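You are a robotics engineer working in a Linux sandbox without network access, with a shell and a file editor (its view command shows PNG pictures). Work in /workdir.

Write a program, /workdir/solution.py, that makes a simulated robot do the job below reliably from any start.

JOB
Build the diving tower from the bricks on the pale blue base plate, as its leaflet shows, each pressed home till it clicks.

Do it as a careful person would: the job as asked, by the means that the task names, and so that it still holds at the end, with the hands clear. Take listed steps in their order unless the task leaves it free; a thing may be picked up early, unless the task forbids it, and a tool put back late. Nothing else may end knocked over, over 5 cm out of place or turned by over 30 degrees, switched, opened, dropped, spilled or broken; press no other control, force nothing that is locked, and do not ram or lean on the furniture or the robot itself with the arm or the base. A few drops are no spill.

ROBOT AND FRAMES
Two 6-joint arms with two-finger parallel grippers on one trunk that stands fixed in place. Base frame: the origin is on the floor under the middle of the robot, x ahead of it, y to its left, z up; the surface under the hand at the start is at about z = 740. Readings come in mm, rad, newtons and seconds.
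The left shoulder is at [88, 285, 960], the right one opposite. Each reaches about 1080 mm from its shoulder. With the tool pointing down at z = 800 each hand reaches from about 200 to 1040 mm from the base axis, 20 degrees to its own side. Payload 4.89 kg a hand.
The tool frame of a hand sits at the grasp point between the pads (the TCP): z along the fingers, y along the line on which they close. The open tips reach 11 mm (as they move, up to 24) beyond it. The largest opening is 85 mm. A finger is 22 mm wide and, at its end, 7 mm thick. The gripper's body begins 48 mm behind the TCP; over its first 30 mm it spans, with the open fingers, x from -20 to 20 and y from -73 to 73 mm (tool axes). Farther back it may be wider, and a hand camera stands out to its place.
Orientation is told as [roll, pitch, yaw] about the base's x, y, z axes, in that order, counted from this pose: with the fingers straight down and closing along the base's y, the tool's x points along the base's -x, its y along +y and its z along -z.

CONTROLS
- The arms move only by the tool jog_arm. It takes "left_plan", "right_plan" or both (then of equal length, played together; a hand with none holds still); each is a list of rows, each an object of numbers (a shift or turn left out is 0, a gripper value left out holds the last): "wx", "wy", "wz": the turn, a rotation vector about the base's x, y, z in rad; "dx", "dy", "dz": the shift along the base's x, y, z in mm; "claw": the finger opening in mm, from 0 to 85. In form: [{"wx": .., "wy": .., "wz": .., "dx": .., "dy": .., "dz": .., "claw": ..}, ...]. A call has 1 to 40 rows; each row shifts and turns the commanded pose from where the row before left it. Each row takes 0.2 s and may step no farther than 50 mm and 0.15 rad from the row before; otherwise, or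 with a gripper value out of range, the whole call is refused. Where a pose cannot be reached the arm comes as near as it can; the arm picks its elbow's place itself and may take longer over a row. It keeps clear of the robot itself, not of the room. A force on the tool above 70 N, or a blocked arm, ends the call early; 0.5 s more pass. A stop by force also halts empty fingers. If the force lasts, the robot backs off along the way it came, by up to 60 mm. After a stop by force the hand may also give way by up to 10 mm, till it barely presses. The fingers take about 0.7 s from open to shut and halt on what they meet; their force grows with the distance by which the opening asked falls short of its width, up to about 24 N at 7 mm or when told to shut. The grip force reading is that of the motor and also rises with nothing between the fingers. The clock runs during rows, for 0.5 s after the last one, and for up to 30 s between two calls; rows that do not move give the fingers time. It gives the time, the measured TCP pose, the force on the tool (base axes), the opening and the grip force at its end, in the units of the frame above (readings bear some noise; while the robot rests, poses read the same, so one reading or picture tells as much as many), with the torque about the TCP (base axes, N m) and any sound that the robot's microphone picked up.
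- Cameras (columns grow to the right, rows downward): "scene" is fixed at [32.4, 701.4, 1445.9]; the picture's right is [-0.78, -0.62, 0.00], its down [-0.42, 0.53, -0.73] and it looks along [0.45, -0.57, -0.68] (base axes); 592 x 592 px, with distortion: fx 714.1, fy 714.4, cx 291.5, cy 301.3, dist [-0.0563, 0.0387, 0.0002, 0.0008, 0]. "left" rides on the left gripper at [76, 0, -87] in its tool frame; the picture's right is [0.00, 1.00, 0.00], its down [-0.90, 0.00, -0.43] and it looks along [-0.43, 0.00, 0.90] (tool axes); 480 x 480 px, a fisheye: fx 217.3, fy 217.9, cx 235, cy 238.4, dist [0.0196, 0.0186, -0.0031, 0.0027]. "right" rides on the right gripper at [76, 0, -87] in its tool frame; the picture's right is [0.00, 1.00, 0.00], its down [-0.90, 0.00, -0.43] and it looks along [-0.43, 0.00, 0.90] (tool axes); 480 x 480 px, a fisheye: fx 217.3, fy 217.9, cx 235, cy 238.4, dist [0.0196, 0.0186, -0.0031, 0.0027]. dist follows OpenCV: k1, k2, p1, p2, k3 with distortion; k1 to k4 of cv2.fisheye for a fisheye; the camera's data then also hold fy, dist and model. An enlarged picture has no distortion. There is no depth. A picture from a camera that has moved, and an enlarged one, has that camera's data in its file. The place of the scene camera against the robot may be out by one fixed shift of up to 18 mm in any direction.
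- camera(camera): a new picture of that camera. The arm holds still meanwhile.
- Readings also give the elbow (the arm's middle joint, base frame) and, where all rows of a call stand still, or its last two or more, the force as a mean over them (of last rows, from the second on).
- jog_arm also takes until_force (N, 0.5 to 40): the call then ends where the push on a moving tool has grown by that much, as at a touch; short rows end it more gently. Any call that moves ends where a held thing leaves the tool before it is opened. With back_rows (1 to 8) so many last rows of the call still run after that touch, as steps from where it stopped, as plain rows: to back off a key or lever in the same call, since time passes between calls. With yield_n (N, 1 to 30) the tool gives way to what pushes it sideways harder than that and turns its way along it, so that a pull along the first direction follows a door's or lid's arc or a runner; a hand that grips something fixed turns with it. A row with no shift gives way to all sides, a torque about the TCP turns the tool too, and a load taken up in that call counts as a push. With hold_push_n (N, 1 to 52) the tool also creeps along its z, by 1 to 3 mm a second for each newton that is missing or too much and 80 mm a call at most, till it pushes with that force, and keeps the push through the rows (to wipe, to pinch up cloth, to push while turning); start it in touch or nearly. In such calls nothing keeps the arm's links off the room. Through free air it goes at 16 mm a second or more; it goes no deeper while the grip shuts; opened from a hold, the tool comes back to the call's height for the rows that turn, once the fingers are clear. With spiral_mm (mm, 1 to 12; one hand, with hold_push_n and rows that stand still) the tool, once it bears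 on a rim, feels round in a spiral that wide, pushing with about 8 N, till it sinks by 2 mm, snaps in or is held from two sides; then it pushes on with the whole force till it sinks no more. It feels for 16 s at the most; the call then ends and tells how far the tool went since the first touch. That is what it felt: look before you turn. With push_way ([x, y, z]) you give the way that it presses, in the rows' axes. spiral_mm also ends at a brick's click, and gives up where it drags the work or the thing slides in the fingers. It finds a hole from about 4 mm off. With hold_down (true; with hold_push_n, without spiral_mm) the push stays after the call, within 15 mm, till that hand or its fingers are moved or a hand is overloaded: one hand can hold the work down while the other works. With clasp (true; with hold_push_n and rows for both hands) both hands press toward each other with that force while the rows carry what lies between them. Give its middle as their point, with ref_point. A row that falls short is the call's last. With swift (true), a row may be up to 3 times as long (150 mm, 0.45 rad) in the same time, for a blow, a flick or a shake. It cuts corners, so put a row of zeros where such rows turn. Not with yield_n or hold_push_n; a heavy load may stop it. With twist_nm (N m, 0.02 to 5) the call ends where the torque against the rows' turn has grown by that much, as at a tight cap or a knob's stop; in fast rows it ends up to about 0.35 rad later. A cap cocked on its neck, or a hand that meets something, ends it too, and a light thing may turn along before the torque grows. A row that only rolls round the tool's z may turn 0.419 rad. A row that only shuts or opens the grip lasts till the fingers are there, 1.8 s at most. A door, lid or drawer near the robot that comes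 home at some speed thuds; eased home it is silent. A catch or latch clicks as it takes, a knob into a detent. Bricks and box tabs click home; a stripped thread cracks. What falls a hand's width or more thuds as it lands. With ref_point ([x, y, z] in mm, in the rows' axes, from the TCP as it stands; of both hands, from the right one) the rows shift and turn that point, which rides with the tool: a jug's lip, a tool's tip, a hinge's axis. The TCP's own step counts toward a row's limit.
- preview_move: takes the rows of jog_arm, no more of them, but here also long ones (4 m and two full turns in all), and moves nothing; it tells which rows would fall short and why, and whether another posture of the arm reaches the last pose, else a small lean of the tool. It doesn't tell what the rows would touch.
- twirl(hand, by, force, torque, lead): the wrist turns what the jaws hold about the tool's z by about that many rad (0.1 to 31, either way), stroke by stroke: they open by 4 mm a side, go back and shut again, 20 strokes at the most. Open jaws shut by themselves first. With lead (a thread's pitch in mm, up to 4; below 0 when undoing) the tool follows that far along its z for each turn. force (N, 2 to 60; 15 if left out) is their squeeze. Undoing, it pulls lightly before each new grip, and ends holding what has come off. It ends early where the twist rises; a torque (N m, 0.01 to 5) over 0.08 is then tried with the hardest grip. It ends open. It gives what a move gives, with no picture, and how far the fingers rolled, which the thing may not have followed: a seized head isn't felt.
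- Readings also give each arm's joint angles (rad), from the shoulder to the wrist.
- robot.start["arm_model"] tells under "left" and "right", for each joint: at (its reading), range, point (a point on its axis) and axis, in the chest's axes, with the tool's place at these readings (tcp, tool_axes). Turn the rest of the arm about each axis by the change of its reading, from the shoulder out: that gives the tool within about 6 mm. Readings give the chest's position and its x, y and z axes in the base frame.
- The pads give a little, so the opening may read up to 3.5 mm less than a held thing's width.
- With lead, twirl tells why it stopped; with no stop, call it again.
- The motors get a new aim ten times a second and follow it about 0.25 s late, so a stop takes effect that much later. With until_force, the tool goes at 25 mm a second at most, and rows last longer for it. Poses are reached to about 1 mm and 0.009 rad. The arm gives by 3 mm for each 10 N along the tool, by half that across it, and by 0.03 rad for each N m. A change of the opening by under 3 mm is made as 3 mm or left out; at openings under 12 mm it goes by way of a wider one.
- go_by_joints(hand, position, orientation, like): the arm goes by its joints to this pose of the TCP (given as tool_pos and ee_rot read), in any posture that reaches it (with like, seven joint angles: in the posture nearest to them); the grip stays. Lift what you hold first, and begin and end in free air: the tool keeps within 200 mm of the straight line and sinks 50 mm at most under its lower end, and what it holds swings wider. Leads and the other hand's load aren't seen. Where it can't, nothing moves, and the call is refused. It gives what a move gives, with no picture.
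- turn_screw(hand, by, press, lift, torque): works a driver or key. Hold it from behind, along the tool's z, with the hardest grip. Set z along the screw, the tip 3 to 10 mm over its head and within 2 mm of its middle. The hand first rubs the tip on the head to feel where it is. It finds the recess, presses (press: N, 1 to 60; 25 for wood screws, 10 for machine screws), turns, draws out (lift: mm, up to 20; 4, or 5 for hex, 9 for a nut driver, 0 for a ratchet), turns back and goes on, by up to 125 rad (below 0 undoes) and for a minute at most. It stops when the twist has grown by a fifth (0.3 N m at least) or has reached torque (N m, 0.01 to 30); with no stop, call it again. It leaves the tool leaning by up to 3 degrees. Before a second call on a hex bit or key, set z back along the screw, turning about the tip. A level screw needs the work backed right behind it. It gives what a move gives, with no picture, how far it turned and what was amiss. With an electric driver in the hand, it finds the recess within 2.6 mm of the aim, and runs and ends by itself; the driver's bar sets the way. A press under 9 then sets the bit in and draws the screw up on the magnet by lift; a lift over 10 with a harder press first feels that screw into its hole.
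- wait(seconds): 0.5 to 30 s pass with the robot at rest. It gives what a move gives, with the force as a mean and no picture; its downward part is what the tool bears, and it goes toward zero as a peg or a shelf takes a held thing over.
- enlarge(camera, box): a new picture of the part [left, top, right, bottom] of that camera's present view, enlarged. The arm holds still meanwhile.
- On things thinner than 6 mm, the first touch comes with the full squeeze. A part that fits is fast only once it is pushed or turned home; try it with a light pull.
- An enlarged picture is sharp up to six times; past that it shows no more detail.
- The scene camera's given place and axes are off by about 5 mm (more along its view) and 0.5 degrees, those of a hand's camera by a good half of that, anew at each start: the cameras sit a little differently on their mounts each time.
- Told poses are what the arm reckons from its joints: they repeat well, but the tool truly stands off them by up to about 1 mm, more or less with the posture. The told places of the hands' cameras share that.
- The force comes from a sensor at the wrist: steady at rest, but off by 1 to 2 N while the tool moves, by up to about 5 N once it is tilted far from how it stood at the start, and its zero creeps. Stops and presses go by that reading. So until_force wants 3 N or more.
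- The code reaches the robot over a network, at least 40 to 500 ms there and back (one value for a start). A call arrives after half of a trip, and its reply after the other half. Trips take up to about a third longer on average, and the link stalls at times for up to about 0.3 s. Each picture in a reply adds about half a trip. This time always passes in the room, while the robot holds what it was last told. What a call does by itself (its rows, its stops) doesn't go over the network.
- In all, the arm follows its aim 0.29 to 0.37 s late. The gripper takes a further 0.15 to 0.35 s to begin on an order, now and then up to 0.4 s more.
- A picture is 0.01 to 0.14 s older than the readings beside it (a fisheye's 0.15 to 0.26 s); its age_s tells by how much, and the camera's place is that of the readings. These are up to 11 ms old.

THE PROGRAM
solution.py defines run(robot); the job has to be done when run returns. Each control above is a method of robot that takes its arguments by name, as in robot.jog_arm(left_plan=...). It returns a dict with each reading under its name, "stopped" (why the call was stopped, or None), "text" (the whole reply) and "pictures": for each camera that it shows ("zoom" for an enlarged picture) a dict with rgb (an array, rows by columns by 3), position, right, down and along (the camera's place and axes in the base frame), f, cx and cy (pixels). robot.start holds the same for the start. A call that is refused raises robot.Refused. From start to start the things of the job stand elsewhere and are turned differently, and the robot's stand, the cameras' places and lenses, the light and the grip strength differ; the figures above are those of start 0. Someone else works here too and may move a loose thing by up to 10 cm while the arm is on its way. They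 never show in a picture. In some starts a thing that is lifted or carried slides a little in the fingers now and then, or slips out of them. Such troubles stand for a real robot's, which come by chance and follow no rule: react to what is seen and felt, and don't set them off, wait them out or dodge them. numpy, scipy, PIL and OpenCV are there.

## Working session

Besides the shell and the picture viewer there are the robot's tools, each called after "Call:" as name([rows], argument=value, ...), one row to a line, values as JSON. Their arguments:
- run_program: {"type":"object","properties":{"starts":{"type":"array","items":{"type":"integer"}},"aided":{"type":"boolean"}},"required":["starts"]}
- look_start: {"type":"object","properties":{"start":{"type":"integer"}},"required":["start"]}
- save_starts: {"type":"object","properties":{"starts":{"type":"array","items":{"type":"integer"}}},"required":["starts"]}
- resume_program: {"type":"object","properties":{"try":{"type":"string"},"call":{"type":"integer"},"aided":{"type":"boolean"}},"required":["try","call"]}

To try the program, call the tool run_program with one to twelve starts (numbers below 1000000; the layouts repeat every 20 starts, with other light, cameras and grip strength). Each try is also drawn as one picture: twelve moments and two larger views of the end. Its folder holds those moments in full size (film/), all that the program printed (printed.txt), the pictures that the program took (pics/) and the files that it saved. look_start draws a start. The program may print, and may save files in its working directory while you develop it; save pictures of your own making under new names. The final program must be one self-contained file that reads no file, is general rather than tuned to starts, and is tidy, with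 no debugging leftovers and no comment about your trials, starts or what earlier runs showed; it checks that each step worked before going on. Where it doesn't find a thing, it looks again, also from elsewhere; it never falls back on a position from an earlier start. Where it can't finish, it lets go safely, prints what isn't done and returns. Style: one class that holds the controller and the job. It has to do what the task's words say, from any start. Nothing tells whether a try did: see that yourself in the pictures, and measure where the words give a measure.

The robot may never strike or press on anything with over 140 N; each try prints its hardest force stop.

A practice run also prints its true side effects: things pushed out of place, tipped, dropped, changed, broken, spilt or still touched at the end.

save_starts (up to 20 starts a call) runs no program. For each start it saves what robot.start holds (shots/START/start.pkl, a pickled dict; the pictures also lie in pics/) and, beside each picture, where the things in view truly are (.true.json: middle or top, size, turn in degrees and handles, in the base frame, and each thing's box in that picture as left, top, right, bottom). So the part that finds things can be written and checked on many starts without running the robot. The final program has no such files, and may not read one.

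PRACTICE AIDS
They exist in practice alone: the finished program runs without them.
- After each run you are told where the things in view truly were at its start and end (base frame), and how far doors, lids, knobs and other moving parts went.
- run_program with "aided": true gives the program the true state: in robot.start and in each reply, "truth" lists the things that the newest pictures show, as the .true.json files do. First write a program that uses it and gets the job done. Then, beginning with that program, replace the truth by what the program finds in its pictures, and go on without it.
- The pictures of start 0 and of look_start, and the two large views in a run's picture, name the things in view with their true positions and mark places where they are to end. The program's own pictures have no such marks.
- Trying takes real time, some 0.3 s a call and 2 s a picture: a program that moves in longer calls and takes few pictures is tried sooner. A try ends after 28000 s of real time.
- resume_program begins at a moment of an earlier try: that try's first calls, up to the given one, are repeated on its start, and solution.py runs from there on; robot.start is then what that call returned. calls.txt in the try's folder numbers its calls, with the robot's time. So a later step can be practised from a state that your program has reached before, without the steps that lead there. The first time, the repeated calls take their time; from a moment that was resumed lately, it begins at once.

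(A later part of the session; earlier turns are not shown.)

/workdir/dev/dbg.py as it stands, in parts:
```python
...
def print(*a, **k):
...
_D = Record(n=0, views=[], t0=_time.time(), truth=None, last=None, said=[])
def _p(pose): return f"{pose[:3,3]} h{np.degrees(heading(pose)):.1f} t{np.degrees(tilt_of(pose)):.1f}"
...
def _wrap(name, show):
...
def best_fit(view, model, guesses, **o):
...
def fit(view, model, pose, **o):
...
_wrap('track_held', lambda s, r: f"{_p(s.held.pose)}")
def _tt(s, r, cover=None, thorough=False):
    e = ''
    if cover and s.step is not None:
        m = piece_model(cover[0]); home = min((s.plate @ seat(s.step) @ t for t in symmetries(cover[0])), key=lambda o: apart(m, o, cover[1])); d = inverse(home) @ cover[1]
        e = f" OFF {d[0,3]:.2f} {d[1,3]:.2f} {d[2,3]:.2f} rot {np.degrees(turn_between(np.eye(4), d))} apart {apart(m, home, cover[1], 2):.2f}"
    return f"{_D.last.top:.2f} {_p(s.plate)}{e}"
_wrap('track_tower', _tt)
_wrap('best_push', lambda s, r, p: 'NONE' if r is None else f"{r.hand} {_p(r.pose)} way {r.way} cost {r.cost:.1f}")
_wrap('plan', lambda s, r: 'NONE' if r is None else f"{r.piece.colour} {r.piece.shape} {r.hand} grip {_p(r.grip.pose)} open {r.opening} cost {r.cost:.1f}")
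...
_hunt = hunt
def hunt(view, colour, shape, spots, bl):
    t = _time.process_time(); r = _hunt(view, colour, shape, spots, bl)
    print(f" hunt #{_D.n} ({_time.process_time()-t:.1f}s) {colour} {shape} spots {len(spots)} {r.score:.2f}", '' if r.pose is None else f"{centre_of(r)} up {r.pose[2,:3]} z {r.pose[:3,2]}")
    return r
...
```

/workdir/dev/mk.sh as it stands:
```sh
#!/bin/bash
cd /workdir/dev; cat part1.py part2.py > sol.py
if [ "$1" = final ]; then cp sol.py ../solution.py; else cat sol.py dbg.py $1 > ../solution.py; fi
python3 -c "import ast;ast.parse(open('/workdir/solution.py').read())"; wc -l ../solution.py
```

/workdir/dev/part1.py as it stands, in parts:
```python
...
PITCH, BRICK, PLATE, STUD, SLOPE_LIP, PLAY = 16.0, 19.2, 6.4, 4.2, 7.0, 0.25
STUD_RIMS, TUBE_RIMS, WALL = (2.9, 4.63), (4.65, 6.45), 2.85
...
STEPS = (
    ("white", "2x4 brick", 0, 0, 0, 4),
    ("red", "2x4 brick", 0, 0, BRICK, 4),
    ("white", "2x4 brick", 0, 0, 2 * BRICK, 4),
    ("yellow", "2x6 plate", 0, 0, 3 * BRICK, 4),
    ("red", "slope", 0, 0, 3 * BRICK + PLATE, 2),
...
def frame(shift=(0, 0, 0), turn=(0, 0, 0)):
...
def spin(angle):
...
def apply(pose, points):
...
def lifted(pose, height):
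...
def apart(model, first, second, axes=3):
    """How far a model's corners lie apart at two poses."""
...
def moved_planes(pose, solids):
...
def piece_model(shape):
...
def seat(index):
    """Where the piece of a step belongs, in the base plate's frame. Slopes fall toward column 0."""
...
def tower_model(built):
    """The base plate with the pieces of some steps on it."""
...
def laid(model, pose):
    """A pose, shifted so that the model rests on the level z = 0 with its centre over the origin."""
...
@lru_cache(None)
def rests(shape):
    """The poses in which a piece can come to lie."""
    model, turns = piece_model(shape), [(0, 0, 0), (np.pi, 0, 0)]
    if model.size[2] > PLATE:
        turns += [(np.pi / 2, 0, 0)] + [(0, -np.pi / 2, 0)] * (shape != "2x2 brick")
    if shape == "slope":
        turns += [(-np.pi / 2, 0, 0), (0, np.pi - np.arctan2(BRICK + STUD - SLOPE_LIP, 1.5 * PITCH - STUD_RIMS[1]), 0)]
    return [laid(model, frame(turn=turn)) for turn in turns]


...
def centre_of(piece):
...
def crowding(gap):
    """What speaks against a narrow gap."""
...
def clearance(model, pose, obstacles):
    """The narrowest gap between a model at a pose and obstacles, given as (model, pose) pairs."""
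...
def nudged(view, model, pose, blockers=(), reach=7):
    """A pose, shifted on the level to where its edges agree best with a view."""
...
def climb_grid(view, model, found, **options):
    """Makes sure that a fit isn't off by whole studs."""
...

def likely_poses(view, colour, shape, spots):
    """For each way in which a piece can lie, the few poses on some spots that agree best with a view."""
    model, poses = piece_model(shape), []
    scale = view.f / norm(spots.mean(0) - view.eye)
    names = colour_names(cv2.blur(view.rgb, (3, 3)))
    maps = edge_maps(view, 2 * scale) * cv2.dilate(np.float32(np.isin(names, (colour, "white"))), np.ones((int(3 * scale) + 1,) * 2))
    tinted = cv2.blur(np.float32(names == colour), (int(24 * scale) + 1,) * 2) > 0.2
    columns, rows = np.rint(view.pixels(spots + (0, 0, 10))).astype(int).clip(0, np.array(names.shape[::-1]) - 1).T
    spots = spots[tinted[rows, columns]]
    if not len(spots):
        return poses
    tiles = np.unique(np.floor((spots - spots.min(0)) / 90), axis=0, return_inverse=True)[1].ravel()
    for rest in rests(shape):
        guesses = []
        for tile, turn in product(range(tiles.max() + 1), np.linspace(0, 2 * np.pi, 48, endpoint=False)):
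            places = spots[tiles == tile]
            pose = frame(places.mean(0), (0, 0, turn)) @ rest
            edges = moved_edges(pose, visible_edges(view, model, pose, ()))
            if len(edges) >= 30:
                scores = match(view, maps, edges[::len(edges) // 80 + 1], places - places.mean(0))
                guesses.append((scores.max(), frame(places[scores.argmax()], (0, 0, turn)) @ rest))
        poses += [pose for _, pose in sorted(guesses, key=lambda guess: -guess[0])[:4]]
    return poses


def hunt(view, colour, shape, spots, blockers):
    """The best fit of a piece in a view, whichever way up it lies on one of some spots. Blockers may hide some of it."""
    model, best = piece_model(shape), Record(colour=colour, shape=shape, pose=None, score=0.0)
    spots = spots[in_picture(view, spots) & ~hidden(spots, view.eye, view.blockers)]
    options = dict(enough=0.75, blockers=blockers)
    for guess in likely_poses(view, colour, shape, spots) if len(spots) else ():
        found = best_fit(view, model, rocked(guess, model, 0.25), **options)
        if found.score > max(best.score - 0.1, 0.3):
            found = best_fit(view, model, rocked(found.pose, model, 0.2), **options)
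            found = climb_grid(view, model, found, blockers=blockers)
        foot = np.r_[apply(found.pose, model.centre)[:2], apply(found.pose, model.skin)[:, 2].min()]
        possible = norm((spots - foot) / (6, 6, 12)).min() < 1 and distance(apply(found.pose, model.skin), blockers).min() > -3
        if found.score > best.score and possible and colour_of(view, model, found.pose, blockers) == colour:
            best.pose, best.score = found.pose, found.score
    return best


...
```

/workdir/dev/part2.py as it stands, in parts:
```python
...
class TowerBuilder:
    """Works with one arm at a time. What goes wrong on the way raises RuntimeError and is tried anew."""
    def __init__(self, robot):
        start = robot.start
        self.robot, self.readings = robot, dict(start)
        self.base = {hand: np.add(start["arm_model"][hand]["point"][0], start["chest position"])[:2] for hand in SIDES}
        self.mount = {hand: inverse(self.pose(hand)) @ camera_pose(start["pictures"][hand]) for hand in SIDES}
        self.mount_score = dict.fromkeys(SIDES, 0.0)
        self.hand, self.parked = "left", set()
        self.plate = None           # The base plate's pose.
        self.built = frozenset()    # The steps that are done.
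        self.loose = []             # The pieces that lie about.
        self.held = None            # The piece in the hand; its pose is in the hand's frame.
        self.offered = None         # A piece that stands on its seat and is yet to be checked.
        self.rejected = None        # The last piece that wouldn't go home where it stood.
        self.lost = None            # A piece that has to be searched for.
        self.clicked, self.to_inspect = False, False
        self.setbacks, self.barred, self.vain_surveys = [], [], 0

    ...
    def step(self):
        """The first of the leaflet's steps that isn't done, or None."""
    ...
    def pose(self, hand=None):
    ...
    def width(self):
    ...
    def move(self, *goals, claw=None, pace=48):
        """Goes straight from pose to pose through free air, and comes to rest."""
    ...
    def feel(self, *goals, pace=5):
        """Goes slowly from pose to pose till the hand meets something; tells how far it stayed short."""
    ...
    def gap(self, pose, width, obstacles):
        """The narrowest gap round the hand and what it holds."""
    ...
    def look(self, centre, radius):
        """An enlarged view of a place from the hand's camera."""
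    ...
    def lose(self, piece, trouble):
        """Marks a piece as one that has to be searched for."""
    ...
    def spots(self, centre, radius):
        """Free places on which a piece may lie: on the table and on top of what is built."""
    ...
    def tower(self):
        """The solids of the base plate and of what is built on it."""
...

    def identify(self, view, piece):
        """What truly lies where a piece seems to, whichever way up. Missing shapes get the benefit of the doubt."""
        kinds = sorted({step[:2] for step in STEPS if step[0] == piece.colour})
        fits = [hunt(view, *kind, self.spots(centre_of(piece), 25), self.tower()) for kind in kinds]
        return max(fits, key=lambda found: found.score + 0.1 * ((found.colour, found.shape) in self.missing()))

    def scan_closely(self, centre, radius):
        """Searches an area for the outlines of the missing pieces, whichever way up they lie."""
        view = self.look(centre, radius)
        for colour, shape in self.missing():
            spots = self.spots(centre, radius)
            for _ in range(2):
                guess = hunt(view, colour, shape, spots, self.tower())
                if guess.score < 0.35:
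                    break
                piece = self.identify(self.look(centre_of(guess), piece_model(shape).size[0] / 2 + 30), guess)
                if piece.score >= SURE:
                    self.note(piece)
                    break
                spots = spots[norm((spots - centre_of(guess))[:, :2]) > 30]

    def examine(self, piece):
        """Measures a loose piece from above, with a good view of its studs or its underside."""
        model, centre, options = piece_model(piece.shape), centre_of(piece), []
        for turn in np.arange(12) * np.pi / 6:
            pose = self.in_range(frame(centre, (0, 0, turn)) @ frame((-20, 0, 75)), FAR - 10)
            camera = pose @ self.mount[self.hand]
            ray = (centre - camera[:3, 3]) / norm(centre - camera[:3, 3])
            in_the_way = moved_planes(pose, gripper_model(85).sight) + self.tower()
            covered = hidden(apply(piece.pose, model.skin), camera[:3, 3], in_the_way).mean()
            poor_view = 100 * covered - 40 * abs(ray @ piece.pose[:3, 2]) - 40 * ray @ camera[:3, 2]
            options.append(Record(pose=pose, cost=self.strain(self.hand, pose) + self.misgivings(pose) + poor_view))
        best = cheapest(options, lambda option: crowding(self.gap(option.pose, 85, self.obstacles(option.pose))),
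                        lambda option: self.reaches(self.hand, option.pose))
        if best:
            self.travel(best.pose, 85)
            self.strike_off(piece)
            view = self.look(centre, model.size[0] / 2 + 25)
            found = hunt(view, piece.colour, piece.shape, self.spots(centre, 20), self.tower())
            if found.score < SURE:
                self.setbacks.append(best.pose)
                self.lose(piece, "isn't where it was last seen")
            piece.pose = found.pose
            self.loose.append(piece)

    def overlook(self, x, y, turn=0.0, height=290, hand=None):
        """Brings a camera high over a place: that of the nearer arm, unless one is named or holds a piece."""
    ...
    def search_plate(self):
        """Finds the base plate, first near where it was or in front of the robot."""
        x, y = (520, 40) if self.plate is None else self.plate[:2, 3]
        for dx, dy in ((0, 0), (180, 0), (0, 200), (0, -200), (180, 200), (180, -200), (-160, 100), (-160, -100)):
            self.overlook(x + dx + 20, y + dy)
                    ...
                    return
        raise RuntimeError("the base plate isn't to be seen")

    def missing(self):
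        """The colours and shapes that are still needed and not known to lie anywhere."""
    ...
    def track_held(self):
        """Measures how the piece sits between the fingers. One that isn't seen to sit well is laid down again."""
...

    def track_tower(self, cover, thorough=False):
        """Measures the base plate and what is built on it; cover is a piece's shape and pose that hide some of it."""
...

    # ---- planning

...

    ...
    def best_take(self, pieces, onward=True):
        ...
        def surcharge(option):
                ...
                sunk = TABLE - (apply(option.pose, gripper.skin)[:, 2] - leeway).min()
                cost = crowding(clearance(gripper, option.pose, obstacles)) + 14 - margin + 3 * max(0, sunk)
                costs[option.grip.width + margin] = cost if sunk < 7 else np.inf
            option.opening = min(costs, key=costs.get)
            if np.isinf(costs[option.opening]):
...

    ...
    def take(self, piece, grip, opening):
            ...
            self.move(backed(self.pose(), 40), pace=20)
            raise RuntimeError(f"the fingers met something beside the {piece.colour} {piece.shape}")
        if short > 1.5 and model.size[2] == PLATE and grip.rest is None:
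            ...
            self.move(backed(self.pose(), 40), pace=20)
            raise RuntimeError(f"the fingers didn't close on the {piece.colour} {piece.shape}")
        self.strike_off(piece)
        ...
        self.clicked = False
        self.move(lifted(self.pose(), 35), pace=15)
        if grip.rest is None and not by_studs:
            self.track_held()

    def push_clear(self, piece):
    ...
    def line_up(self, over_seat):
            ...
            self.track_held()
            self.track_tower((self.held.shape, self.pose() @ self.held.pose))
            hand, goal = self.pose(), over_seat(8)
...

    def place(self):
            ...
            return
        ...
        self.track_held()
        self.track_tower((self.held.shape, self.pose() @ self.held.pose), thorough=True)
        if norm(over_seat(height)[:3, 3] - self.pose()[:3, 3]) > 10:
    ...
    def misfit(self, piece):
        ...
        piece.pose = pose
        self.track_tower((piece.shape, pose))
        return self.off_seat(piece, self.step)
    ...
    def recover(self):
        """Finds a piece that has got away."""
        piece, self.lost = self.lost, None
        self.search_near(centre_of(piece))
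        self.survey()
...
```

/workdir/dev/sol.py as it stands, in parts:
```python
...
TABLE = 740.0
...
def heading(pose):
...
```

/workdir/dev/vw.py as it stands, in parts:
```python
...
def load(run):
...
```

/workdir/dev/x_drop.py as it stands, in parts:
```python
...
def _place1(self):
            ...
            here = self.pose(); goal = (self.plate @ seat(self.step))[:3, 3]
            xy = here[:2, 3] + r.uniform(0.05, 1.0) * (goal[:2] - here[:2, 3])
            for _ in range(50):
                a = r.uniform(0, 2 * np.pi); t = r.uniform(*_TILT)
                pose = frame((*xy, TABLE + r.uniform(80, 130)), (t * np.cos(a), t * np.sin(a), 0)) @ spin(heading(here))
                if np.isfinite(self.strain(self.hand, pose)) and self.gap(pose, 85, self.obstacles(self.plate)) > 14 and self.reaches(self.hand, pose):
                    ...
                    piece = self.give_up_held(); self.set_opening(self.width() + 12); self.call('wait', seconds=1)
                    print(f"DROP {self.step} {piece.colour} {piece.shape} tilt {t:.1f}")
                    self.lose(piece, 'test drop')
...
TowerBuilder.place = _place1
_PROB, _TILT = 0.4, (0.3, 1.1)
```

View /workdir/dev/m.png

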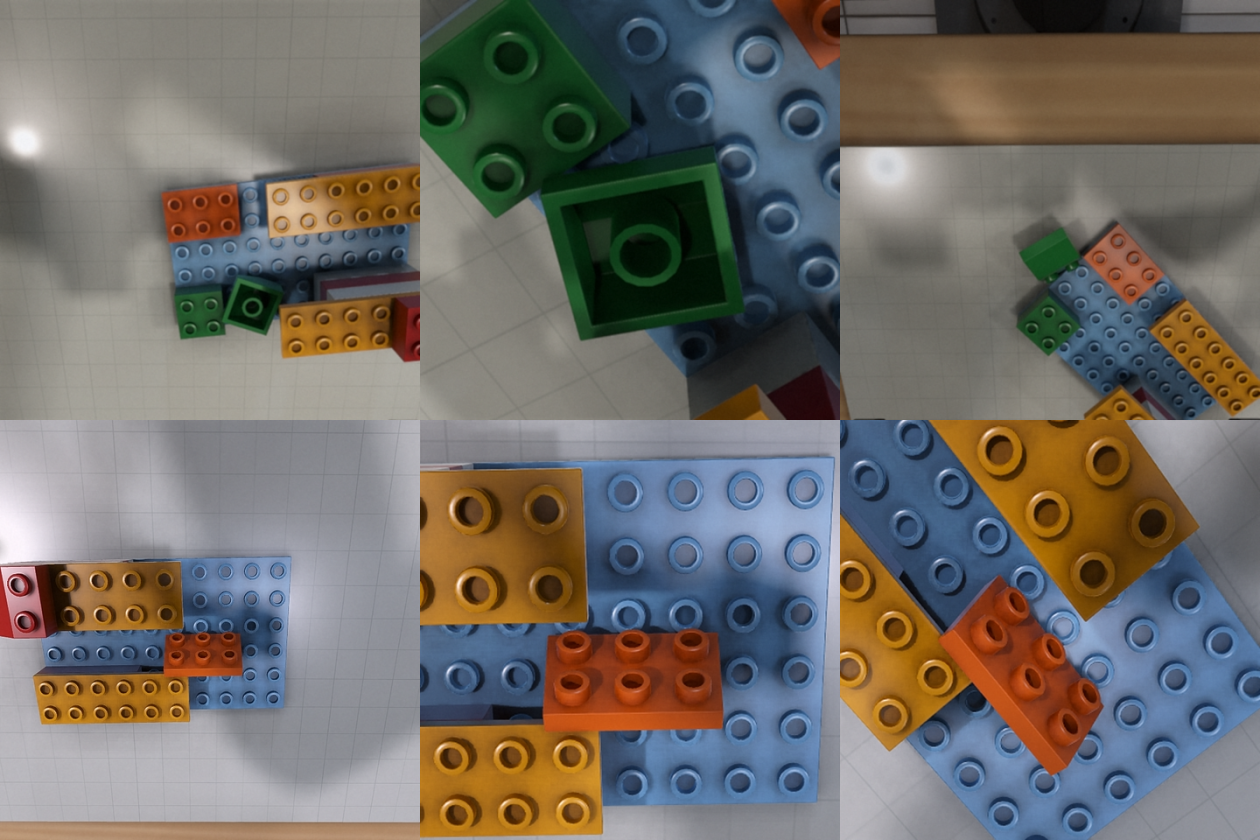

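```bash
cd /workdir/dev;  cat > t18.py <<'E'
import vw, sol as S, numpy as np
np.set_printoptions(precision=1, suppress=True)
V = vw.load('018_start58')
for n in (314,317,319,320):
    print(n, V[n]['plate'][:3,3], round(np.degrees(S.heading(V[n]['plate']))), [(x['name'][:5]+x['name'][-12:],x['centre'],x['yaw'],x['tilt']) for x in V[n]['truth'] if 'green' in x['name'] or 'base' in x['name']])
E
python3 t18.py; grep -n "track_tower" ../runs/018_start58/log.txt | cut -c1-70 | awk 'NR%8==0'; grep -n "1309\|1311\|1312\|1314\|1316\|1319\|1326" ../runs/018_start58/calls.txt | cut -c1-150 | head; ls ../runs/018_start58/film
```

```text
314 [398.  106.1 745.8] -84 [('lighte base plate', [398.0, 107.0, 751.0], -84.0, 0), ('greenby-two brick', [437.0, 46.0, 764.0], 96.0, 0), ('greensloped brick', [428.0, 80.0, 768.0], -108.0, 179)]
317 [398.  106.1 745.8] -84 [('lighte base plate', [398.0, 107.0, 751.0], -84.0, 0), ('greenby-two brick', [437.0, 46.0, 764.0], 96.0, 0), ('greensloped brick', [428.0, 80.0, 768.0], -108.0, 179)]
319 [398.  106.1 745.8] -84 [('lighte base plate', [398.0, 107.0, 751.0], -84.0, 0), ('greenby-two brick', [437.0, 46.0, 764.0], 96.0, 0), ('greensloped brick', [428.0, 80.0, 768.0], -108.0, 179)]
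320 [398.  106.1 745.8] -84 [('lighte base plate', [377.0, 51.0, 751.0], -136.0, 0), ('greenby-two brick', [354.0, -17.0, 764.0], 44.0, 0), ('greensloped brick', [308.0, -13.0, 765.0], -150.0, 68)]
347: track_tower #161 (0.1s): 0.63 [396.5 136.4 746.8] h-80.4 t0.3 OFF
423: track_tower #184 (0.2s): 0.61 [395.1 135.9 746.5] h-80.6 t0.2 OFF
616: track_tower #248 (0.2s): 0.56 [399.8 107.4 746.2] h-84.4 t0.2 OFF
770: track_tower #289 (0.2s): 0.65 [398.4 106.7 745.6] h-84.1 t0.4 OFF
880:880 1311.0 s jog_arm
881:881 1312.5 s jog_arm
882:882 1314.4 s jog_arm
886:886 1319.2 s jog_arm
887:887 1326.1 s jog_arm
1309:1309 1869.5 s jog_arm
1311:1311 1873.3 s jog_arm
1312:1312 1873.7 s preview_move
1314:1314 1875.1 s jog_arm
1316:1316 1879.0 s enlarge
00_0s.png
01_81s.png
02_161s.png
03_318s.png
04_451s.png
05_712s.png
06_807s.png
07_989s.png
08_1161s.png
09_1561s.png
10_1823s.png
11_2055s.png
```

```bash
cd /workdir/runs; awk '/DROP 7/{f=1} f' 018_start61/log.txt | grep -v "calibrate\|survey\|TRUTH\|hunt" | cut -c1-135 | head -32; grep -B6 "fell short" 018_start61/log.txt | cut -c1-150; echo ==38;  grep -B5 "fell short" 018_start38/log.txt | cut -c1-150; grep -B3 -A1 "white 2x4 brick isn't where" 018_start38/log.txt | grep -v "^   jog" | cut -c1-150 | head -14
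```

```text
DROP 7 orange 2x3 plate tilt 0.7
Trying anew: the orange 2x3 plate test drop.
   jog 801 r n7  [ 451.2 -123.6  979.7] h0.1 t0.1 F[ 0.3  0.2 -0.1] w84.8  
 note #194 (0.0s): orange 2x3 plate [ 450.1 -129.5  746.9] h-10.4 t1.0 0.86
 search_near #194 (1.1s): done
 plan #194 (0.1s): orange 2x3 plate right grip [ 0.   0.  25.1] h0.0 t0.0 open 45.5 cost 0.1
   jog 804 r n5  [ 450.8 -130.5  837. ] h-10.6 t0.9 F[0.1 0.2 1.3] w46.1  
 measure #195 (0.0s): orange 2x3 plate 0.87 [ 450.5 -130.4  747. ] h-10.5 t0.7 moved 0.98
 plan #195 (0.1s): orange 2x3 plate right grip [ 0.   0.  25.1] h0.0 t0.0 open 45.5 cost 0.0
   jog 806 r n2  [ 450.1 -131.4  815.4] h-10.6 t0.9 F[0.1 0.1 1. ] w46.1  
   jog 808 r n2 uf [ 450.8 -130.3  803.9] h-10.6 t0.5 F[-0.1  0.2  0.9] w46.1  
 measure #196 (0.0s): orange 2x3 plate 0.85 [ 450.3 -130.5  746.7] h-10.5 t0.6 moved 0.42
   jog 810 r n8 uf [ 451.7 -131.5  778.4] h-10.1 t0.6 F[-0.1  0.2  1.1] w46.1 TOUCH 
   jog 812 r n4 uf [ 451.7 -131.2  778.3] h-10.1 t0.6 F[0.1 0.2 1.1] w46.1 TOUCH 
   jog 813 r n2  [ 451.5 -131.   780.4] h-10.1 t0.6 F[0.2 0.3 0.7] w46.1  
   jog 815 r n1  [ 451.6 -131.1  780.9] h-10.2 t0.6 F[-0.1 -0.3  1.8] w0.0  
   jog 816 r n1  [ 451.5 -131.   780.9] h-10.2 t0.6 F[-0.5  0.2  0.6] w45.6  
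   jog 818 r n3  [ 451.7 -131.7  820.5] h-10.2 t0.5 F[ 0.1 -0.1 -0.1] w45.6  
Trying anew: the fingers didn't close on the orange 2x3 plate.
 plan #196 (0.2s): orange 2x3 plate right grip [-12.    0.   25.1] h0.0 t0.0 open 45.5 cost 6.0
   jog 820 r n2  [ 438.2 -129.6  837.2] h-10.7 t0.5 F[-0.1  0.2  0.1] w45.6  
 measure #197 (0.0s): orange 2x3 plate 0.89 [ 450.4 -129.8  746.6] h-10.5 t0.6 moved 0.74
 plan #197 (0.1s): orange 2x3 plate right grip [-12.    0.   25.1] h0.0 t0.0 open 45.5 cost 6.0
   jog 821 r n2  [ 438.5 -128.   814.3] h-10.3 t0.8 F[0.1 0.  0.6] w45.6  
   jog 823 r n2 uf [ 438.4 -127.8  803.9] h-10.3 t0.7 F[-0.2  0.   1. ] w45.6  
 measure #198 (0.0s): orange 2x3 plate 0.85 [ 450.7 -130.1  746.1] h-10.4 t0.4 moved 0.76
   jog 826 r n8 uf [ 438.9 -128.5  778.4] h-10.8 t0.7 F[-0.3 -0.1  1.3] w45.6 TOUCH 
   jog 827 r n4 uf [ 438.9 -128.3  778.4] h-10.8 t0.7 F[-0.3  0.1  1.1] w45.6 TOUCH 
   jog 828 r n3  [ 438.3 -128.6  817.7] h-10.8 t0.7 F[-0.3  0.1 -0.1] w45.6  
Trying anew: the fingers met something beside the orange 2x3 plate.
 plan #198 (0.2s): orange 2x3 plate right grip [12.   0.  25.1] h0.0 t0.0 open 45.5 cost 6.0
   jog 830 r n2  [ 462.6 -133.2  836.7] h-10.3 t0.4 F[-0.3  0.2  0.1] w45.6  
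 plan #124 (0.7s): red 2x4 brick right grip [  0.  -12.7   0.5] h-90.0 t134.7 open 77.5 cost 214.7
   jog 471 r n19  [377.3 233.  816.6] h-38.3 t43.4 F[ 0.6 -2.5 -0.4] w78.4  
   jog 472 r n3 uf [377.3 232.9 816.5] h-38.3 t43.4 F[ 0.7 -2.4 -0.6] w78.4  
   jog 473 r n3  [377.2 232.8 830.8] h-38.3 t43.4 F[ 0.5 -2.2 -1.5] w78.4  
   jog 474 r n3 uf [376.8 232.3 821.4] h-39.0 t43.8 F[ 0.9 -1.9 -0.1] w78.4  
   jog 476 r n3  [376.7 232.1 836.6] h-39.0 t43.7 F[ 0.6 -1.7 -1.2] w78.4  
Trying anew: the right arm fell short of a pose.
==38
   jog 506 l n10  [ 164.6 -146.4  900.7] h-32.6 t0.4 F[ 0.   0.2 -0.6] w85.2  
   jog 507 l n11 uf [ 164.6 -146.5  900.6] h-32.7 t0.4 F[ 0.1  0.1 -0.8] w85.2  
   jog 508 l n3  [ 164.6 -146.5  900.6] h-32.7 t0.4 F[ 0.1  0.2 -0.4] w85.2  
   jog 508 l n11 uf [ 164.6 -146.5  900.6] h-32.7 t0.4 F[ 0.1  0.2 -0.5] w85.2  
   jog 509 l n3  [ 164.6 -146.5  900.6] h-32.7 t0.4 F[ 0.1  0.  -0.6] w85.2  
Trying anew: the left arm fell short of a pose.
 plan #83 (0.0s): white 2x4 brick right grip [ 3.8  0.  26.7] h180.0 t37.9 open 45.5 cost 121.1
 hunt #84 (3.0s) white 2x4 brick spots 256 0.40 [ 375.8 -160.   767.1] up [ 1. -0.  0.] z [-1. -0.  0.]
Trying anew: the white 2x4 brick isn't where it was last seen.
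  TRUTH [] lost at [ 386.6 -165.1  783.1]
--
 plan #92 (0.0s): white 2x4 brick left grip [ 5.3  0.  26.3] h180.0 t43.0 open 45.5 cost 120.5
 hunt #93 (2.5s) white 2x4 brick spots 256 0.27 [ 297.7 -163.2  774.3] up [ 1. -0.  0.] z [-1.   0.2  0. ]
Trying anew: the white 2x4 brick isn't where it was last seen.
  TRUTH [('yellow six bui', [228.0, -22.0, 750.0], 52.0, 6)] lost at [ 288.9 -164.3  778. ]
--
 plan #101 (0.6s): white 2x4 brick left grip [28.   0.  23.5] h0.0 t72.8 open 45.5 cost 138.8
 hunt #102 (2.8s) white 2x4 brick spots 256 0.35 [ 267.  -147.9  750.6] up [-0.   0.1 -1. ] z [ 0.1 -0.  -1. ]
Trying anew: the white 2x4 brick isn't where it was last seen.
  TRUTH [('yellow six bui', [228.0, -22.0, 750.0], 52.0, 6)] lost at [ 251.2 -161.5  777.5]
```

```bash
cd /workdir/dev; python3 - <<'E'
p1=open('part1.py').read(); p2=open('part2.py').read()
def rep(a,b,n=1):
    global p2
    assert p2.count(a)==n,(a,p2.count(a)); p2=p2.replace(a,b)
def rep1(a,b,n=1):
    global p1
    assert p1.count(a)==n,(a,p1.count(a)); p1=p1.replace(a,b)
old=p1[p1.index("def rests(shape):"):p1.index("    return [laid(model, frame(turn=turn))")]
rep1(old,'''def rests(shape, propped):
    """The poses in which a piece can come to lie by itself and, if asked, propped up on something."""
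    model, turns = piece_model(shape), [(0, 0, 0), (np.pi, 0, 0)]
    if model.size[2] > PLATE or propped:
        turns += [(np.pi / 2, 0, 0)] + [(0, -np.pi / 2, 0)] * (shape != "2x2 brick")
    if shape == "slope":
        turns += [(-np.pi / 2, 0, 0), (0, np.pi - np.arctan2(BRICK + STUD - SLOPE_LIP, 1.5 * PITCH - STUD_RIMS[1]), 0)]
    if propped:
        angles = (0.75, 2.4, -0.75, -2.4) if shape == "slope" else (0.75, 2.4)
        turns += [angle * axis for angle in angles for axis in np.eye(3)[:2]]
''')
rep1("def likely_poses(view, colour, shape, spots):","def likely_poses(view, colour, shape, spots, propped):")
rep1("for rest in rests(shape):","for rest in rests(shape, propped):")
rep1("def hunt(view, colour, shape, spots, blockers):","def hunt(view, colour, shape, spots, blockers, propped=False):")
rep1("likely_poses(view, colour, shape, spots) if","likely_poses(view, colour, shape, spots, propped) if")

old=p2[p2.index("    def identify("):p2.index("    def scan_closely(")]
rep(old,'''    def identify(self, view, piece):
        """What truly lies where a piece seems to, whichever way up. Missing shapes get the benefit of the doubt."""
        kinds = sorted({step[:2] for step in STEPS if step[0] == piece.colour})
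        fits = [hunt(view, *kind, self.spots(centre_of(piece), 25), self.tower(), propped=True) for kind in kinds]
        return max(fits, key=lambda found: found.score + 0.1 * ((found.colour, found.shape) in self.missing()))

''')
rep("if guess.score < 0.35:","if guess.score < 0.27:")
rep("self.spots(centre, 20), self.tower())","self.spots(centre, 20), self.tower(), propped=True)")

old=p2[p2.index("    def track_tower("):p2.index("    # ---- planning")]
rep(old,'''    def measure_tower(self, blockers=(), thorough=True):
        """Measures the base plate with what is built on it, and tells whether it is seen about where it was."""
        model = tower_model(self.built)
        view = self.look(apply(self.plate, seat(self.step)[:3, 3] * (0.6, 0.6, 0.5)), 85)
        options = dict(slack=(10, 10, 4, 0.015, 0.015, 0.2), blockers=blockers)
        found = fit(view, model, nudged(view, model, self.plate, blockers), **options)
        if found.score < 0.55:
            guesses = [nudged(view, model, lifted(self.plate, height) @ spin(turn), blockers)
                       for height, turn in product((0, -4, 4), (0, -0.04, 0.04, -0.08, 0.08))]
            found = best_fit(view, model, [found.pose] + guesses, enough=0.6, **options)
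        if thorough or apart(piece_model("base plate"), found.pose, self.plate) > 3:
            found = climb_grid(view, model, found, **options)
        if found.score > 0.45:
            self.plate = found.pose
        return found.score > 0.45

    def track_tower(self, shape, pose, thorough=False):
        """Keeps track of the tower while a piece of some shape, at some pose, hides a part of it."""
        if not self.measure_tower(moved_planes(pose, piece_model(shape).solids), thorough):
            self.search_plate()
            raise RuntimeError("the base plate wasn't where it was last seen")

''')
rep("self.track_tower((self.held.shape, self.pose() @ self.held.pose))","self.track_tower(self.held.shape, self.pose() @ self.held.pose)")
rep("self.track_tower((self.held.shape, self.pose() @ self.held.pose), thorough=True)","self.track_tower(self.held.shape, self.pose() @ self.held.pose, thorough=True)")
rep("self.track_tower((piece.shape, pose))","self.track_tower(piece.shape, pose)")
rep('''        raise RuntimeError("the base plate isn't to be seen")''','''        self.vain_searches += 1
        raise RuntimeError("the base plate isn't to be seen")''')
p2=p2.replace("vain_surveys","vain_searches")
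rep('''        """Finds a piece that has got away."""
        piece, self.lost = self.lost, None
''','''        """Finds a piece that has got away, after making sure of the base plate, which may have been pushed."""
        piece, self.lost = self.lost, None
        self.overlook(*self.plate[:2, 3], 0, 220, self.hand)
        if not self.measure_tower():
            self.search_plate()
''')
rep('''                cost = crowding(clearance(gripper, option.pose, obstacles)) + 14 - margin + 3 * max(0, sunk)
''','''                cost = crowding(clearance(gripper, option.pose, obstacles)) + 14 - margin + 3 * max(0, sunk)
                cost += min(crowding(clearance(gripper, option.pose, [(piece_model("base plate"), self.plate)])), 70)
''')
rep('''            raise RuntimeError(f"the fingers met something beside the {piece.colour} {piece.shape}")''','''            self.lose(piece, "has something beside it that the fingers met")''')
rep('''            raise RuntimeError(f"the fingers didn't close on the {piece.colour} {piece.shape}")''','''            self.lose(piece, "wasn't caught by the fingers")''')
rep('''        self.move(lifted(self.pose(), 35), pace=15)
        if grip.rest is None and not by_studs:
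            self.track_held()
''','''        self.lift_off()
        if grip.rest is None and not by_studs:
            self.track_held()

    def lift_off(self):
        """Lifts the held piece. From under a diving board it is first drawn out sideways."""
        start, obstacles = lifted(self.pose(), 6), self.obstacles(self.pose())

        def narrows(shift):
            way = [frame(share * shift) @ start for share in (0.33, 0.67, 1)]
            return min(self.gap(pose, self.width(), obstacles) for pose in way + [lifted(way[-1], h) for h in range(10, 90, 10)])

        shift = np.zeros(3)
        if narrows(shift) < 1:
            shift = max([shift] + [45 * spin(k * np.pi / 8)[:3, 0] for k in range(16)], key=narrows)
            self.feel(start, frame(shift) @ start)
        self.move(frame(shift + (0, 0, 29)) @ start, pace=15)
''')
open('part1.py','w').write(p1); open('part2.py','w').write(p2)
d=open('dbg.py').read()
d=d.replace("def hunt(view, colour, shape, spots, bl):","def hunt(view, colour, shape, spots, bl, propped=False):").replace("_hunt(view, colour, shape, spots, bl)","_hunt(view, colour, shape, spots, bl, propped)")
d=d.replace("def _tt(s, r, cover=None, thorough=False):\n","def _tt(s, r, *cover, thorough=False):\n")
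d=d.replace("_wrap('track_tower', _tt)","_wrap('track_tower', _tt)\n_wrap('measure_tower', lambda s, r, *a: None if a else f'{r} {_D.last.top:.2f} {_p(s.plate)}')")
open('dbg.py','w').write(d)
E
./mk.sh x_drop.py; cat > t17.py <<'E'
import vw, sol as S, numpy as np, time
np.set_printoptions(precision=1, suppress=True)
V = vw.load('018_start59')
for n in (168,171,174,187,191):
    m=V[n]; v=vw.view(S,m)
    b=S.TowerBuilder.__new__(S.TowerBuilder); b.plate=m['plate']; b.built=m['built']; b.loose=[]
    t=time.time(); f=S.hunt(v,'orange','2x3 plate',b.spots((398,0),25),b.tower(),True)
    print(n,round(f.score,2),None if f.pose is None else (S.centre_of(f),f.pose[2,:3]),round(time.time()-t))
E
python3 t17.py
```

```text
1692 ../solution.py
168 0.79 (array([404.7,  -0.5, 768.6]), array([-0. ,  0.9,  0.5])) 4
171 0.79 (array([404.7,  -0.5, 768.4]), array([-0. ,  0.9,  0.5])) 4
174 0.79 (array([404.7,  -0.5, 768.4]), array([-0. ,  0.9,  0.5])) 4
187 0.79 (array([404.8,  -0.5, 768.4]), array([-0. ,  0.9,  0.5])) 4
191 0.79 (array([404.8,  -0.5, 768.4]), array([-0. ,  0.9,  0.5])) 5
```

```bash
cd /workdir/dev; python3 - <<'E'
s=open('x_drop.py').read()
s=s.replace("xy = here[:2, 3] + r.uniform(0.05, 1.0) * (goal[:2] - here[:2, 3])","near = r.random() < _NEAR\n            xy = goal[:2] + r.uniform(-12, 12, 2) if near else here[:2, 3] + r.uniform(0.05, 1.0) * (goal[:2] - here[:2, 3])")
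s=s.replace("TABLE + r.uniform(80, 130))","goal[2] + 28 + r.uniform(25, 70) if near else TABLE + r.uniform(80, 130))").replace("_PROB, _TILT = 0.4, (0.3, 1.1)","_PROB, _TILT, _NEAR = 0.4, (0.0, 0.5), 0.6")
s=s.replace('print(f"DROP {self.step} {piece.colour} {piece.shape} tilt {t:.1f}")','print(f" DROP {self.step} {piece.colour} {piece.shape} tilt {t:.1f} near {near}")')
open('x_drop.py','w').write(s)
E
./mk.sh x_drop.py
```

```text
1693 ../solution.py
```

Call:
run_program(starts=[62,63,64,65,66,67], aided=true)

```text
start 62: the program ran to its end; ended at 1822 s after 810 calls; force stops 0; side effects: diving tower on the floor; picture: runs/019_start62/film.png
truly, at the start (base frame, mm): light blue base plate middle [488.0, 156.0, 751.0], turned 177.0 degrees; white two-by-four brick middle [334.0, 124.0, 756.0], turned -42.0 degrees; red two-by-four brick middle [550.0, 380.0, 758.0], turned -106.0 degrees; white two-by-four brick middle [652.0, 128.0, 758.0], turned -49.0 degrees; yellow two-by-six building plate middle [555.0, 272.0, 751.0], turned 28.0 degrees; red two-by-two sloped brick middle [606.0, 364.0, 758.0], turned 17.0 degrees; red two-by-four brick middle [572.0, -237.0, 752.0], turned 7.0 degrees; yellow two-by-six building plate middle [394.0, -66.0, 751.0], turned -92.0 degrees; orange two-by-three building plate middle [598.0, -78.0, 751.0], turned 24.0 degrees; green two-by-two brick middle [431.0, 328.0, 758.0], turned -82.0 degrees; green two-by-two sloped brick middle [334.0, -103.0, 758.0], turned 31.0 degrees; tower staircase middle [625.0, -400.0, 775.0], turned -90.0 degrees; diving tower leaflet middle [828.0, 60.0, 873.0], turned -82.0 degrees; water chute middle [788.0, -467.0, 788.0], turned -90.0 degrees;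 slide tower middle [625.0, -480.0, 781.0], turned -90.0 degrees; beaded lane line middle [725.0, -475.0, 763.0], turned -90.0 degrees
truly, at the end (base frame, mm): light blue base plate middle [482.0, 153.0, 751.0], turned 177.0 degrees; white two-by-four brick middle [529.0, 119.0, 764.0], turned -2.0 degrees; red two-by-four brick middle [531.0, 183.0, 764.0], turned 177.0 degrees; white two-by-four brick middle [529.0, 119.0, 803.0], turned -2.0 degrees; yellow two-by-six building plate middle [515.0, 184.0, 777.0], turned -3.0 degrees; red two-by-two sloped brick middle [545.0, 119.0, 828.0], turned -2.0 degrees; red two-by-four brick middle [529.0, 119.0, 783.0], turned -2.0 degrees; yellow two-by-six building plate middle [513.0, 120.0, 815.0], turned 178.0 degrees; orange two-by-three building plate middle [428.0, 188.0, 758.0], turned -3.0 degrees; green two-by-two brick middle [417.0, 124.0, 764.0], turned -93.0 degrees
Not done; still to be set on: green slope.

start 63: the program ran to its end; ended at 630 s after 468 calls; force stops 0; side effects: none; picture: runs/019_start63/film.png
truly, at the start (base frame, mm): light blue base plate middle [489.0, 123.0, 751.0], turned -91.0 degrees; white two-by-four brick middle [369.0, -33.0, 758.0], turned 159.0 degrees; red two-by-four brick middle [426.0, 416.0, 758.0], turned 143.0 degrees; white two-by-four brick middle [641.0, 378.0, 757.0], turned 84.0 degrees; yellow two-by-six building plate middle [550.0, 394.0, 751.0], turned 15.0 degrees; red two-by-two sloped brick middle [619.0, 69.0, 758.0], turned 100.0 degrees; red two-by-four brick middle [576.0, -197.0, 756.0], turned -135.0 degrees; yellow two-by-six building plate middle [341.0, 208.0, 751.0], turned 107.0 degrees; orange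 two-by-three building plate middle [664.0, 248.0, 745.0], turned -161.0 degrees; green two-by-two brick middle [318.0, 354.0, 755.0], turned -109.0 degrees; green two-by-two sloped brick middle [357.0, -133.0, 758.0], turned 162.0 degrees; diving tower leaflet middle [828.0, 35.0, 873.0], turned -91.0 degrees; brick work board middle [478.0, 123.0, 743.0], turned -92.0 degrees; tower staircase middle [625.0, -400.0, 775.0], turned -90.0 degrees
truly, at the end (base frame, mm): light blue base plate middle [486.0, 123.0, 751.0], turned -91.0 degrees; white two-by-four brick middle [453.0, 75.0, 764.0], turned -91.0 degrees; red two-by-four brick middle [517.0, 75.0, 764.0], turned 89.0 degrees; white two-by-four brick middle [454.0, 75.0, 803.0], turned 89.0 degrees; yellow two-by-six building plate middle [454.0, 91.0, 815.0], turned -91.0 degrees; red two-by-two sloped brick middle [454.0, 59.0, 828.0], turned -91.0 degrees; red two-by-four brick middle [454.0, 75.0, 783.0], turned -91.0 degrees; yellow two-by-six building plate middle [518.0, 91.0, 777.0], turned -91.0 degrees; orange two-by-three building plate middle [519.0, 179.0, 758.0], turned -91.0 degrees; green two-by-two brick middle [455.0, 187.0, 764.0], turned -91.0 degrees; green two-by-two sloped brick middle [455.0, 187.0, 783.0], turned -91.0 degrees
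Trying anew: the green slope isn't where it was last seen.
The diving tower is built.

start 64: the program ran to its end; ended at 1793 s after 901 calls; force stops 0; side effects: none; picture: runs/019_start64/film.png
truly, at the start (base frame, mm): light blue base plate middle [500.0, 23.0, 751.0], turned -89.0 degrees; white two-by-four brick middle [506.0, -129.0, 758.0], turned -27.0 degrees; red two-by-four brick middle [378.0, 322.0, 758.0], turned 96.0 degrees; white two-by-four brick middle [636.0, 246.0, 758.0], turned 80.0 degrees; yellow two-by-six building plate middle [430.0, 353.0, 749.0], turned -92.0 degrees; red two-by-two sloped brick middle [598.0, 49.0, 758.0], turned 124.0 degrees; red two-by-four brick middle [478.0, -216.0, 758.0], turned -4.0 degrees; yellow two-by-six building plate middle [337.0, 86.0, 751.0], turned -23.0 degrees; orange two-by-three building plate middle [640.0, -158.0, 751.0], turned 151.0 degrees; green two-by-two brick middle [387.0, 200.0, 758.0], turned 101.0 degrees; green two-by-two sloped brick middle [480.0, -318.0, 752.0], turned -4.0 degrees; brick work board middle [489.0, 23.0, 743.0], turned -90.0 degrees; diving tower leaflet middle [830.0, 106.0, 873.0], turned -78.0 degrees; tower staircase middle [625.0, -500.0, 775.0], turned -90.0 degrees; water chute middle [788.0, -567.0, 788.0], turned -90.0 degrees
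truly, at the end (base frame, mm): light blue base plate middle [498.0, 24.0, 751.0], turned -89.0 degrees; white two-by-four brick middle [529.0, 72.0, 764.0], turned 91.0 degrees; red two-by-four brick middle [465.0, 71.0, 764.0], turned 91.0 degrees; white two-by-four brick middle [529.0, 72.0, 803.0], turned -89.0 degrees; yellow two-by-six building plate middle [465.0, 55.0, 777.0], turned -89.0 degrees; red two-by-two sloped brick middle [529.0, 88.0, 828.0], turned 91.0 degrees; red two-by-four brick middle [529.0, 72.0, 783.0], turned 91.0 degrees; yellow two-by-six building plate middle [529.0, 56.0, 815.0], turned -89.0 degrees; orange two-by-three building plate middle [466.0, -33.0, 758.0], turned -89.0 degrees; green two-by-two brick middle [497.0, 73.0, 774.0], turned 93.0 degrees; green two-by-two sloped brick middle [480.0, -318.0, 752.0], turned -4.0 degrees
Trying anew: the red 2x4 brick slipped out of the fingers.
Trying anew: the green 2x2 brick can be neither gripped nor pushed.
Trying anew: the green 2x2 brick can be neither gripped nor pushed.
Trying anew: the green 2x2 brick can be neither gripped nor pushed.
Trying anew: the green 2x2 brick can be neither gripped nor pushed.
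Trying anew: the green 2x2 brick can be neither gripped nor pushed.
Trying anew: the green 2x2 brick can be neither gripped nor pushed.
Trying anew: the green 2x2 brick can be neither gripped nor pushed.
Trying anew: the green 2x2 brick can be neither gripped nor pushed.
Trying anew: the green 2x2 brick can be neither gripped nor pushed.
Trying anew: the green 2x2 brick can be neither gripped nor pushed.
Trying anew: the green 2x2 brick can be neither gripped nor pushed.
Trying anew: the green 2x2 brick can be neither gripped nor pushed.
Trying anew: the green 2x2 brick can be neither gripped nor pushed.
Not done; still to be set on: green 2x2 brick, green slope.

start 65: the program ran to its end; ended at 526 s after 525 calls; force stops 0; side effects: none; picture: runs/019_start65/film.png
truly, at the start (base frame, mm): light blue base plate middle [376.0, 171.0, 751.0], turned -176.0 degrees; white two-by-four brick middle [362.0, -134.0, 758.0], turned 139.0 degrees; red two-by-four brick middle [279.0, 307.0, 758.0], turned -121.0 degrees; white two-by-four brick middle [551.0, 197.0, 756.0], turned 11.0 degrees; yellow two-by-six building plate middle [248.0, 175.0, 751.0], turned 90.0 degrees; red two-by-two sloped brick middle [499.0, 127.0, 758.0], turned 54.0 degrees; red two-by-four brick middle [218.0, 9.0, 755.0], turned -105.0 degrees; yellow two-by-six building plate middle [338.0, -264.0, 748.0], turned 148.0 degrees; orange two-by-three building plate middle [503.0, -166.0, 751.0], turned 94.0 degrees; green two-by-two brick middle [356.0, 428.0, 752.0], turned -106.0 degrees; green two-by-two sloped brick middle [223.0, -108.0, 755.0], turned 61.0 degrees; diving tower leaflet middle [724.0, 60.0, 873.0], turned -83.0 degrees; brick work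 board middle [390.0, 70.0, 743.0], turned -90.0 degrees
truly, at the end (base frame, mm): light blue base plate middle [375.0, 170.0, 751.0], turned -175.0 degrees; white two-by-four brick middle [425.0, 143.0, 764.0], turned -175.0 degrees; red two-by-four brick middle [425.0, 143.0, 783.0], turned -175.0 degrees; white two-by-four brick middle [425.0, 143.0, 802.0], turned 5.0 degrees; yellow two-by-six building plate middle [410.0, 141.0, 815.0], turned -175.0 degrees; red two-by-two sloped brick middle [441.0, 144.0, 828.0], turned 5.0 degrees; red two-by-four brick middle [419.0, 206.0, 775.0], turned 5.0 degrees; yellow two-by-six building plate middle [443.0, 199.0, 758.0], turned -175.0 degrees; orange two-by-three building plate middle [503.0, -166.0, 751.0], turned 94.0 degrees; green two-by-two brick middle [356.0, 428.0, 752.0], turned -106.0 degrees; green two-by-two sloped brick middle [223.0, -108.0, 755.0], turned 61.0 degrees
Trying anew: the seat is out of reach from above.
Trying anew: the seat is out of reach from above.
Trying anew: the seat is out of reach from above.
Trying anew: the seat is out of reach from above.
Trying anew: the seat is out of reach from above.
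Trying anew: the seat is out of reach from above.
Trying anew: the seat is out of reach from above.
Trying anew: the seat is out of reach from above.
Trying anew: the seat is out of reach from above.
Trying anew: the seat is out of reach from above.
Trying anew: the seat is out of reach from above.
Trying anew: the seat is out of reach from above.
Trying anew: the seat is out of reach from above.
Trying anew: the seat is out of reach from above.
Not done; still to be set on: red 2x4 brick, yellow 2x6 plate, orange 2x3 plate, green 2x2

start 66: the program ran to its end; ended at 566 s after 390 calls; force stops 1, the hardest at 70 N; side effects: diving tower is still touched; diving tower is still touched; picture: runs/019_start66/film.png
truly, at the start (base frame, mm): light blue base plate middle [414.0, 117.0, 751.0], turned 63.0 degrees; white two-by-four brick middle [277.0, 154.0, 758.0], turned 15.0 degrees; red two-by-four brick middle [312.0, 311.0, 758.0], turned -36.0 degrees; white two-by-four brick middle [574.0, 214.0, 757.0], turned 168.0 degrees; yellow two-by-six building plate middle [387.0, 436.0, 745.0], turned 174.0 degrees; red two-by-two sloped brick middle [549.0, 377.0, 758.0], turned -137.0 degrees; red two-by-four brick middle [284.0, 51.0, 758.0], turned 53.0 degrees; yellow two-by-six building plate middle [302.0, -136.0, 751.0], turned 71.0 degrees; orange two-by-three building plate middle [587.0, 78.0, 749.0], turned 46.0 degrees; green two-by-two brick middle [444.0, 280.0, 758.0], turned -45.0 degrees; green two-by-two sloped brick middle [362.0, -214.0, 758.0], turned -81.0 degrees; diving tower leaflet middle [740.0, -12.0, 873.0], turned -90.0 degrees; brick work board middle [423.0, 84.0, 743.0], turned -88.0 degrees
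truly, at the end (base frame, mm): light blue base plate middle [544.0, 7.0, 769.0], turned -119.0 degrees; white two-by-four brick middle [516.0, 23.0, 782.0], turned -120.0 degrees; red two-by-four brick middle [516.0, 23.0, 801.0], turned 60.0 degrees; white two-by-four brick middle [516.0, 22.0, 820.0], turned 60.0 degrees; yellow two-by-six building plate middle [387.0, 436.0, 745.0], turned 174.0 degrees; red two-by-two sloped brick middle [550.0, 377.0, 758.0], turned -137.0 degrees; red two-by-four brick middle [285.0, 51.0, 758.0], turned 53.0 degrees; yellow two-by-six building plate middle [500.0, -6.0, 833.0], turned -120.0 degrees; orange two-by-three building plate middle [633.0, 64.0, 745.0], turned 90.0 degrees; green two-by-two brick middle [445.0, 280.0, 758.0], turned -45.0 degrees; green two-by-two sloped brick middle [363.0, -214.0, 758.0], turned -81.0 degrees; brick work board middle [424.0, 84.0, 743.0], turned -88.0 degrees; diving tower leaflet middle [745.0, -13.0, 873.0], turned -90.0 degrees
Trying anew: the white 2x4 brick isn't where it was last seen.
Trying anew: the base plate isn't to be seen.
Trying anew: the base plate isn't to be seen.
Trying anew: the base plate isn't to be seen.
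Trying anew: the base plate isn't to be seen.
On the way back: the left arm fell short of a pose.
On the way back: the left arm was stopped: stopped in row 2 (left hand): the force on the 
On the way back: the left arm fell short of a pose.
Not done; still to be set on: yellow 2x6 plate, red slope, red 2x4 brick, yellow 2x6 plate

start 67: the program ran to its end; ended at 838 s after 517 calls; force stops 0; side effects: none; picture: runs/019_start67/film.png
truly, at the start (base frame, mm): light blue base plate middle [541.0, 81.0, 751.0], turned -99.0 degrees; white two-by-four brick middle [419.0, -46.0, 758.0], turned 53.0 degrees; red two-by-four brick middle [382.0, 201.0, 756.0], turned 102.0 degrees; white two-by-four brick middle [660.0, 75.0, 758.0], turned -3.0 degrees; yellow two-by-six building plate middle [394.0, 59.0, 751.0], turned -4.0 degrees; red two-by-two sloped brick middle [715.0, 233.0, 752.0], turned -73.0 degrees; red two-by-four brick middle [539.0, -106.0, 758.0], turned 49.0 degrees; yellow two-by-six building plate middle [423.0, -207.0, 751.0], turned -146.0 degrees; orange two-by-three building plate middle [641.0, -193.0, 751.0], turned -129.0 degrees; green two-by-two brick middle [568.0, 377.0, 752.0], turned -82.0 degrees; green two-by-two sloped brick middle [483.0, -289.0, 756.0], turned 18.0 degrees; brick work board middle [540.0, 20.0, 743.0], turned -90.0 degrees; tower staircase middle [675.0, -500.0, 775.0], turned -90.0 degrees; diving tower leaflet middle [871.0, -30.0, 873.0], turned -78.0 degrees; slide tower middle [675.0, -580.0, 781.0], turned -90.0 degrees
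truly, at the end (base frame, mm): light blue base plate middle [536.0, 78.0, 751.0], turned -99.0 degrees; white two-by-four brick middle [497.0, 35.0, 764.0], turned 81.0 degrees; red two-by-four brick middle [497.0, 35.0, 783.0], turned 81.0 degrees; white two-by-four brick middle [497.0, 35.0, 803.0], turned 81.0 degrees; yellow two-by-six building plate middle [562.0, 41.0, 777.0], turned -99.0 degrees; red two-by-two sloped brick middle [494.0, 20.0, 828.0], turned -99.0 degrees; red two-by-four brick middle [560.0, 25.0, 764.0], turned 81.0 degrees; yellow two-by-six building plate middle [500.0, 51.0, 815.0], turned -99.0 degrees; orange two-by-three building plate middle [577.0, 128.0, 758.0], turned -99.0 degrees; green two-by-two brick middle [515.0, 146.0, 764.0], turned 171.0 degrees; green two-by-two sloped brick middle [515.0, 146.0, 783.0], turned -99.0 degrees
Trying anew: the green 2x2 brick slipped out of the fingers.
The diving tower is built.
```

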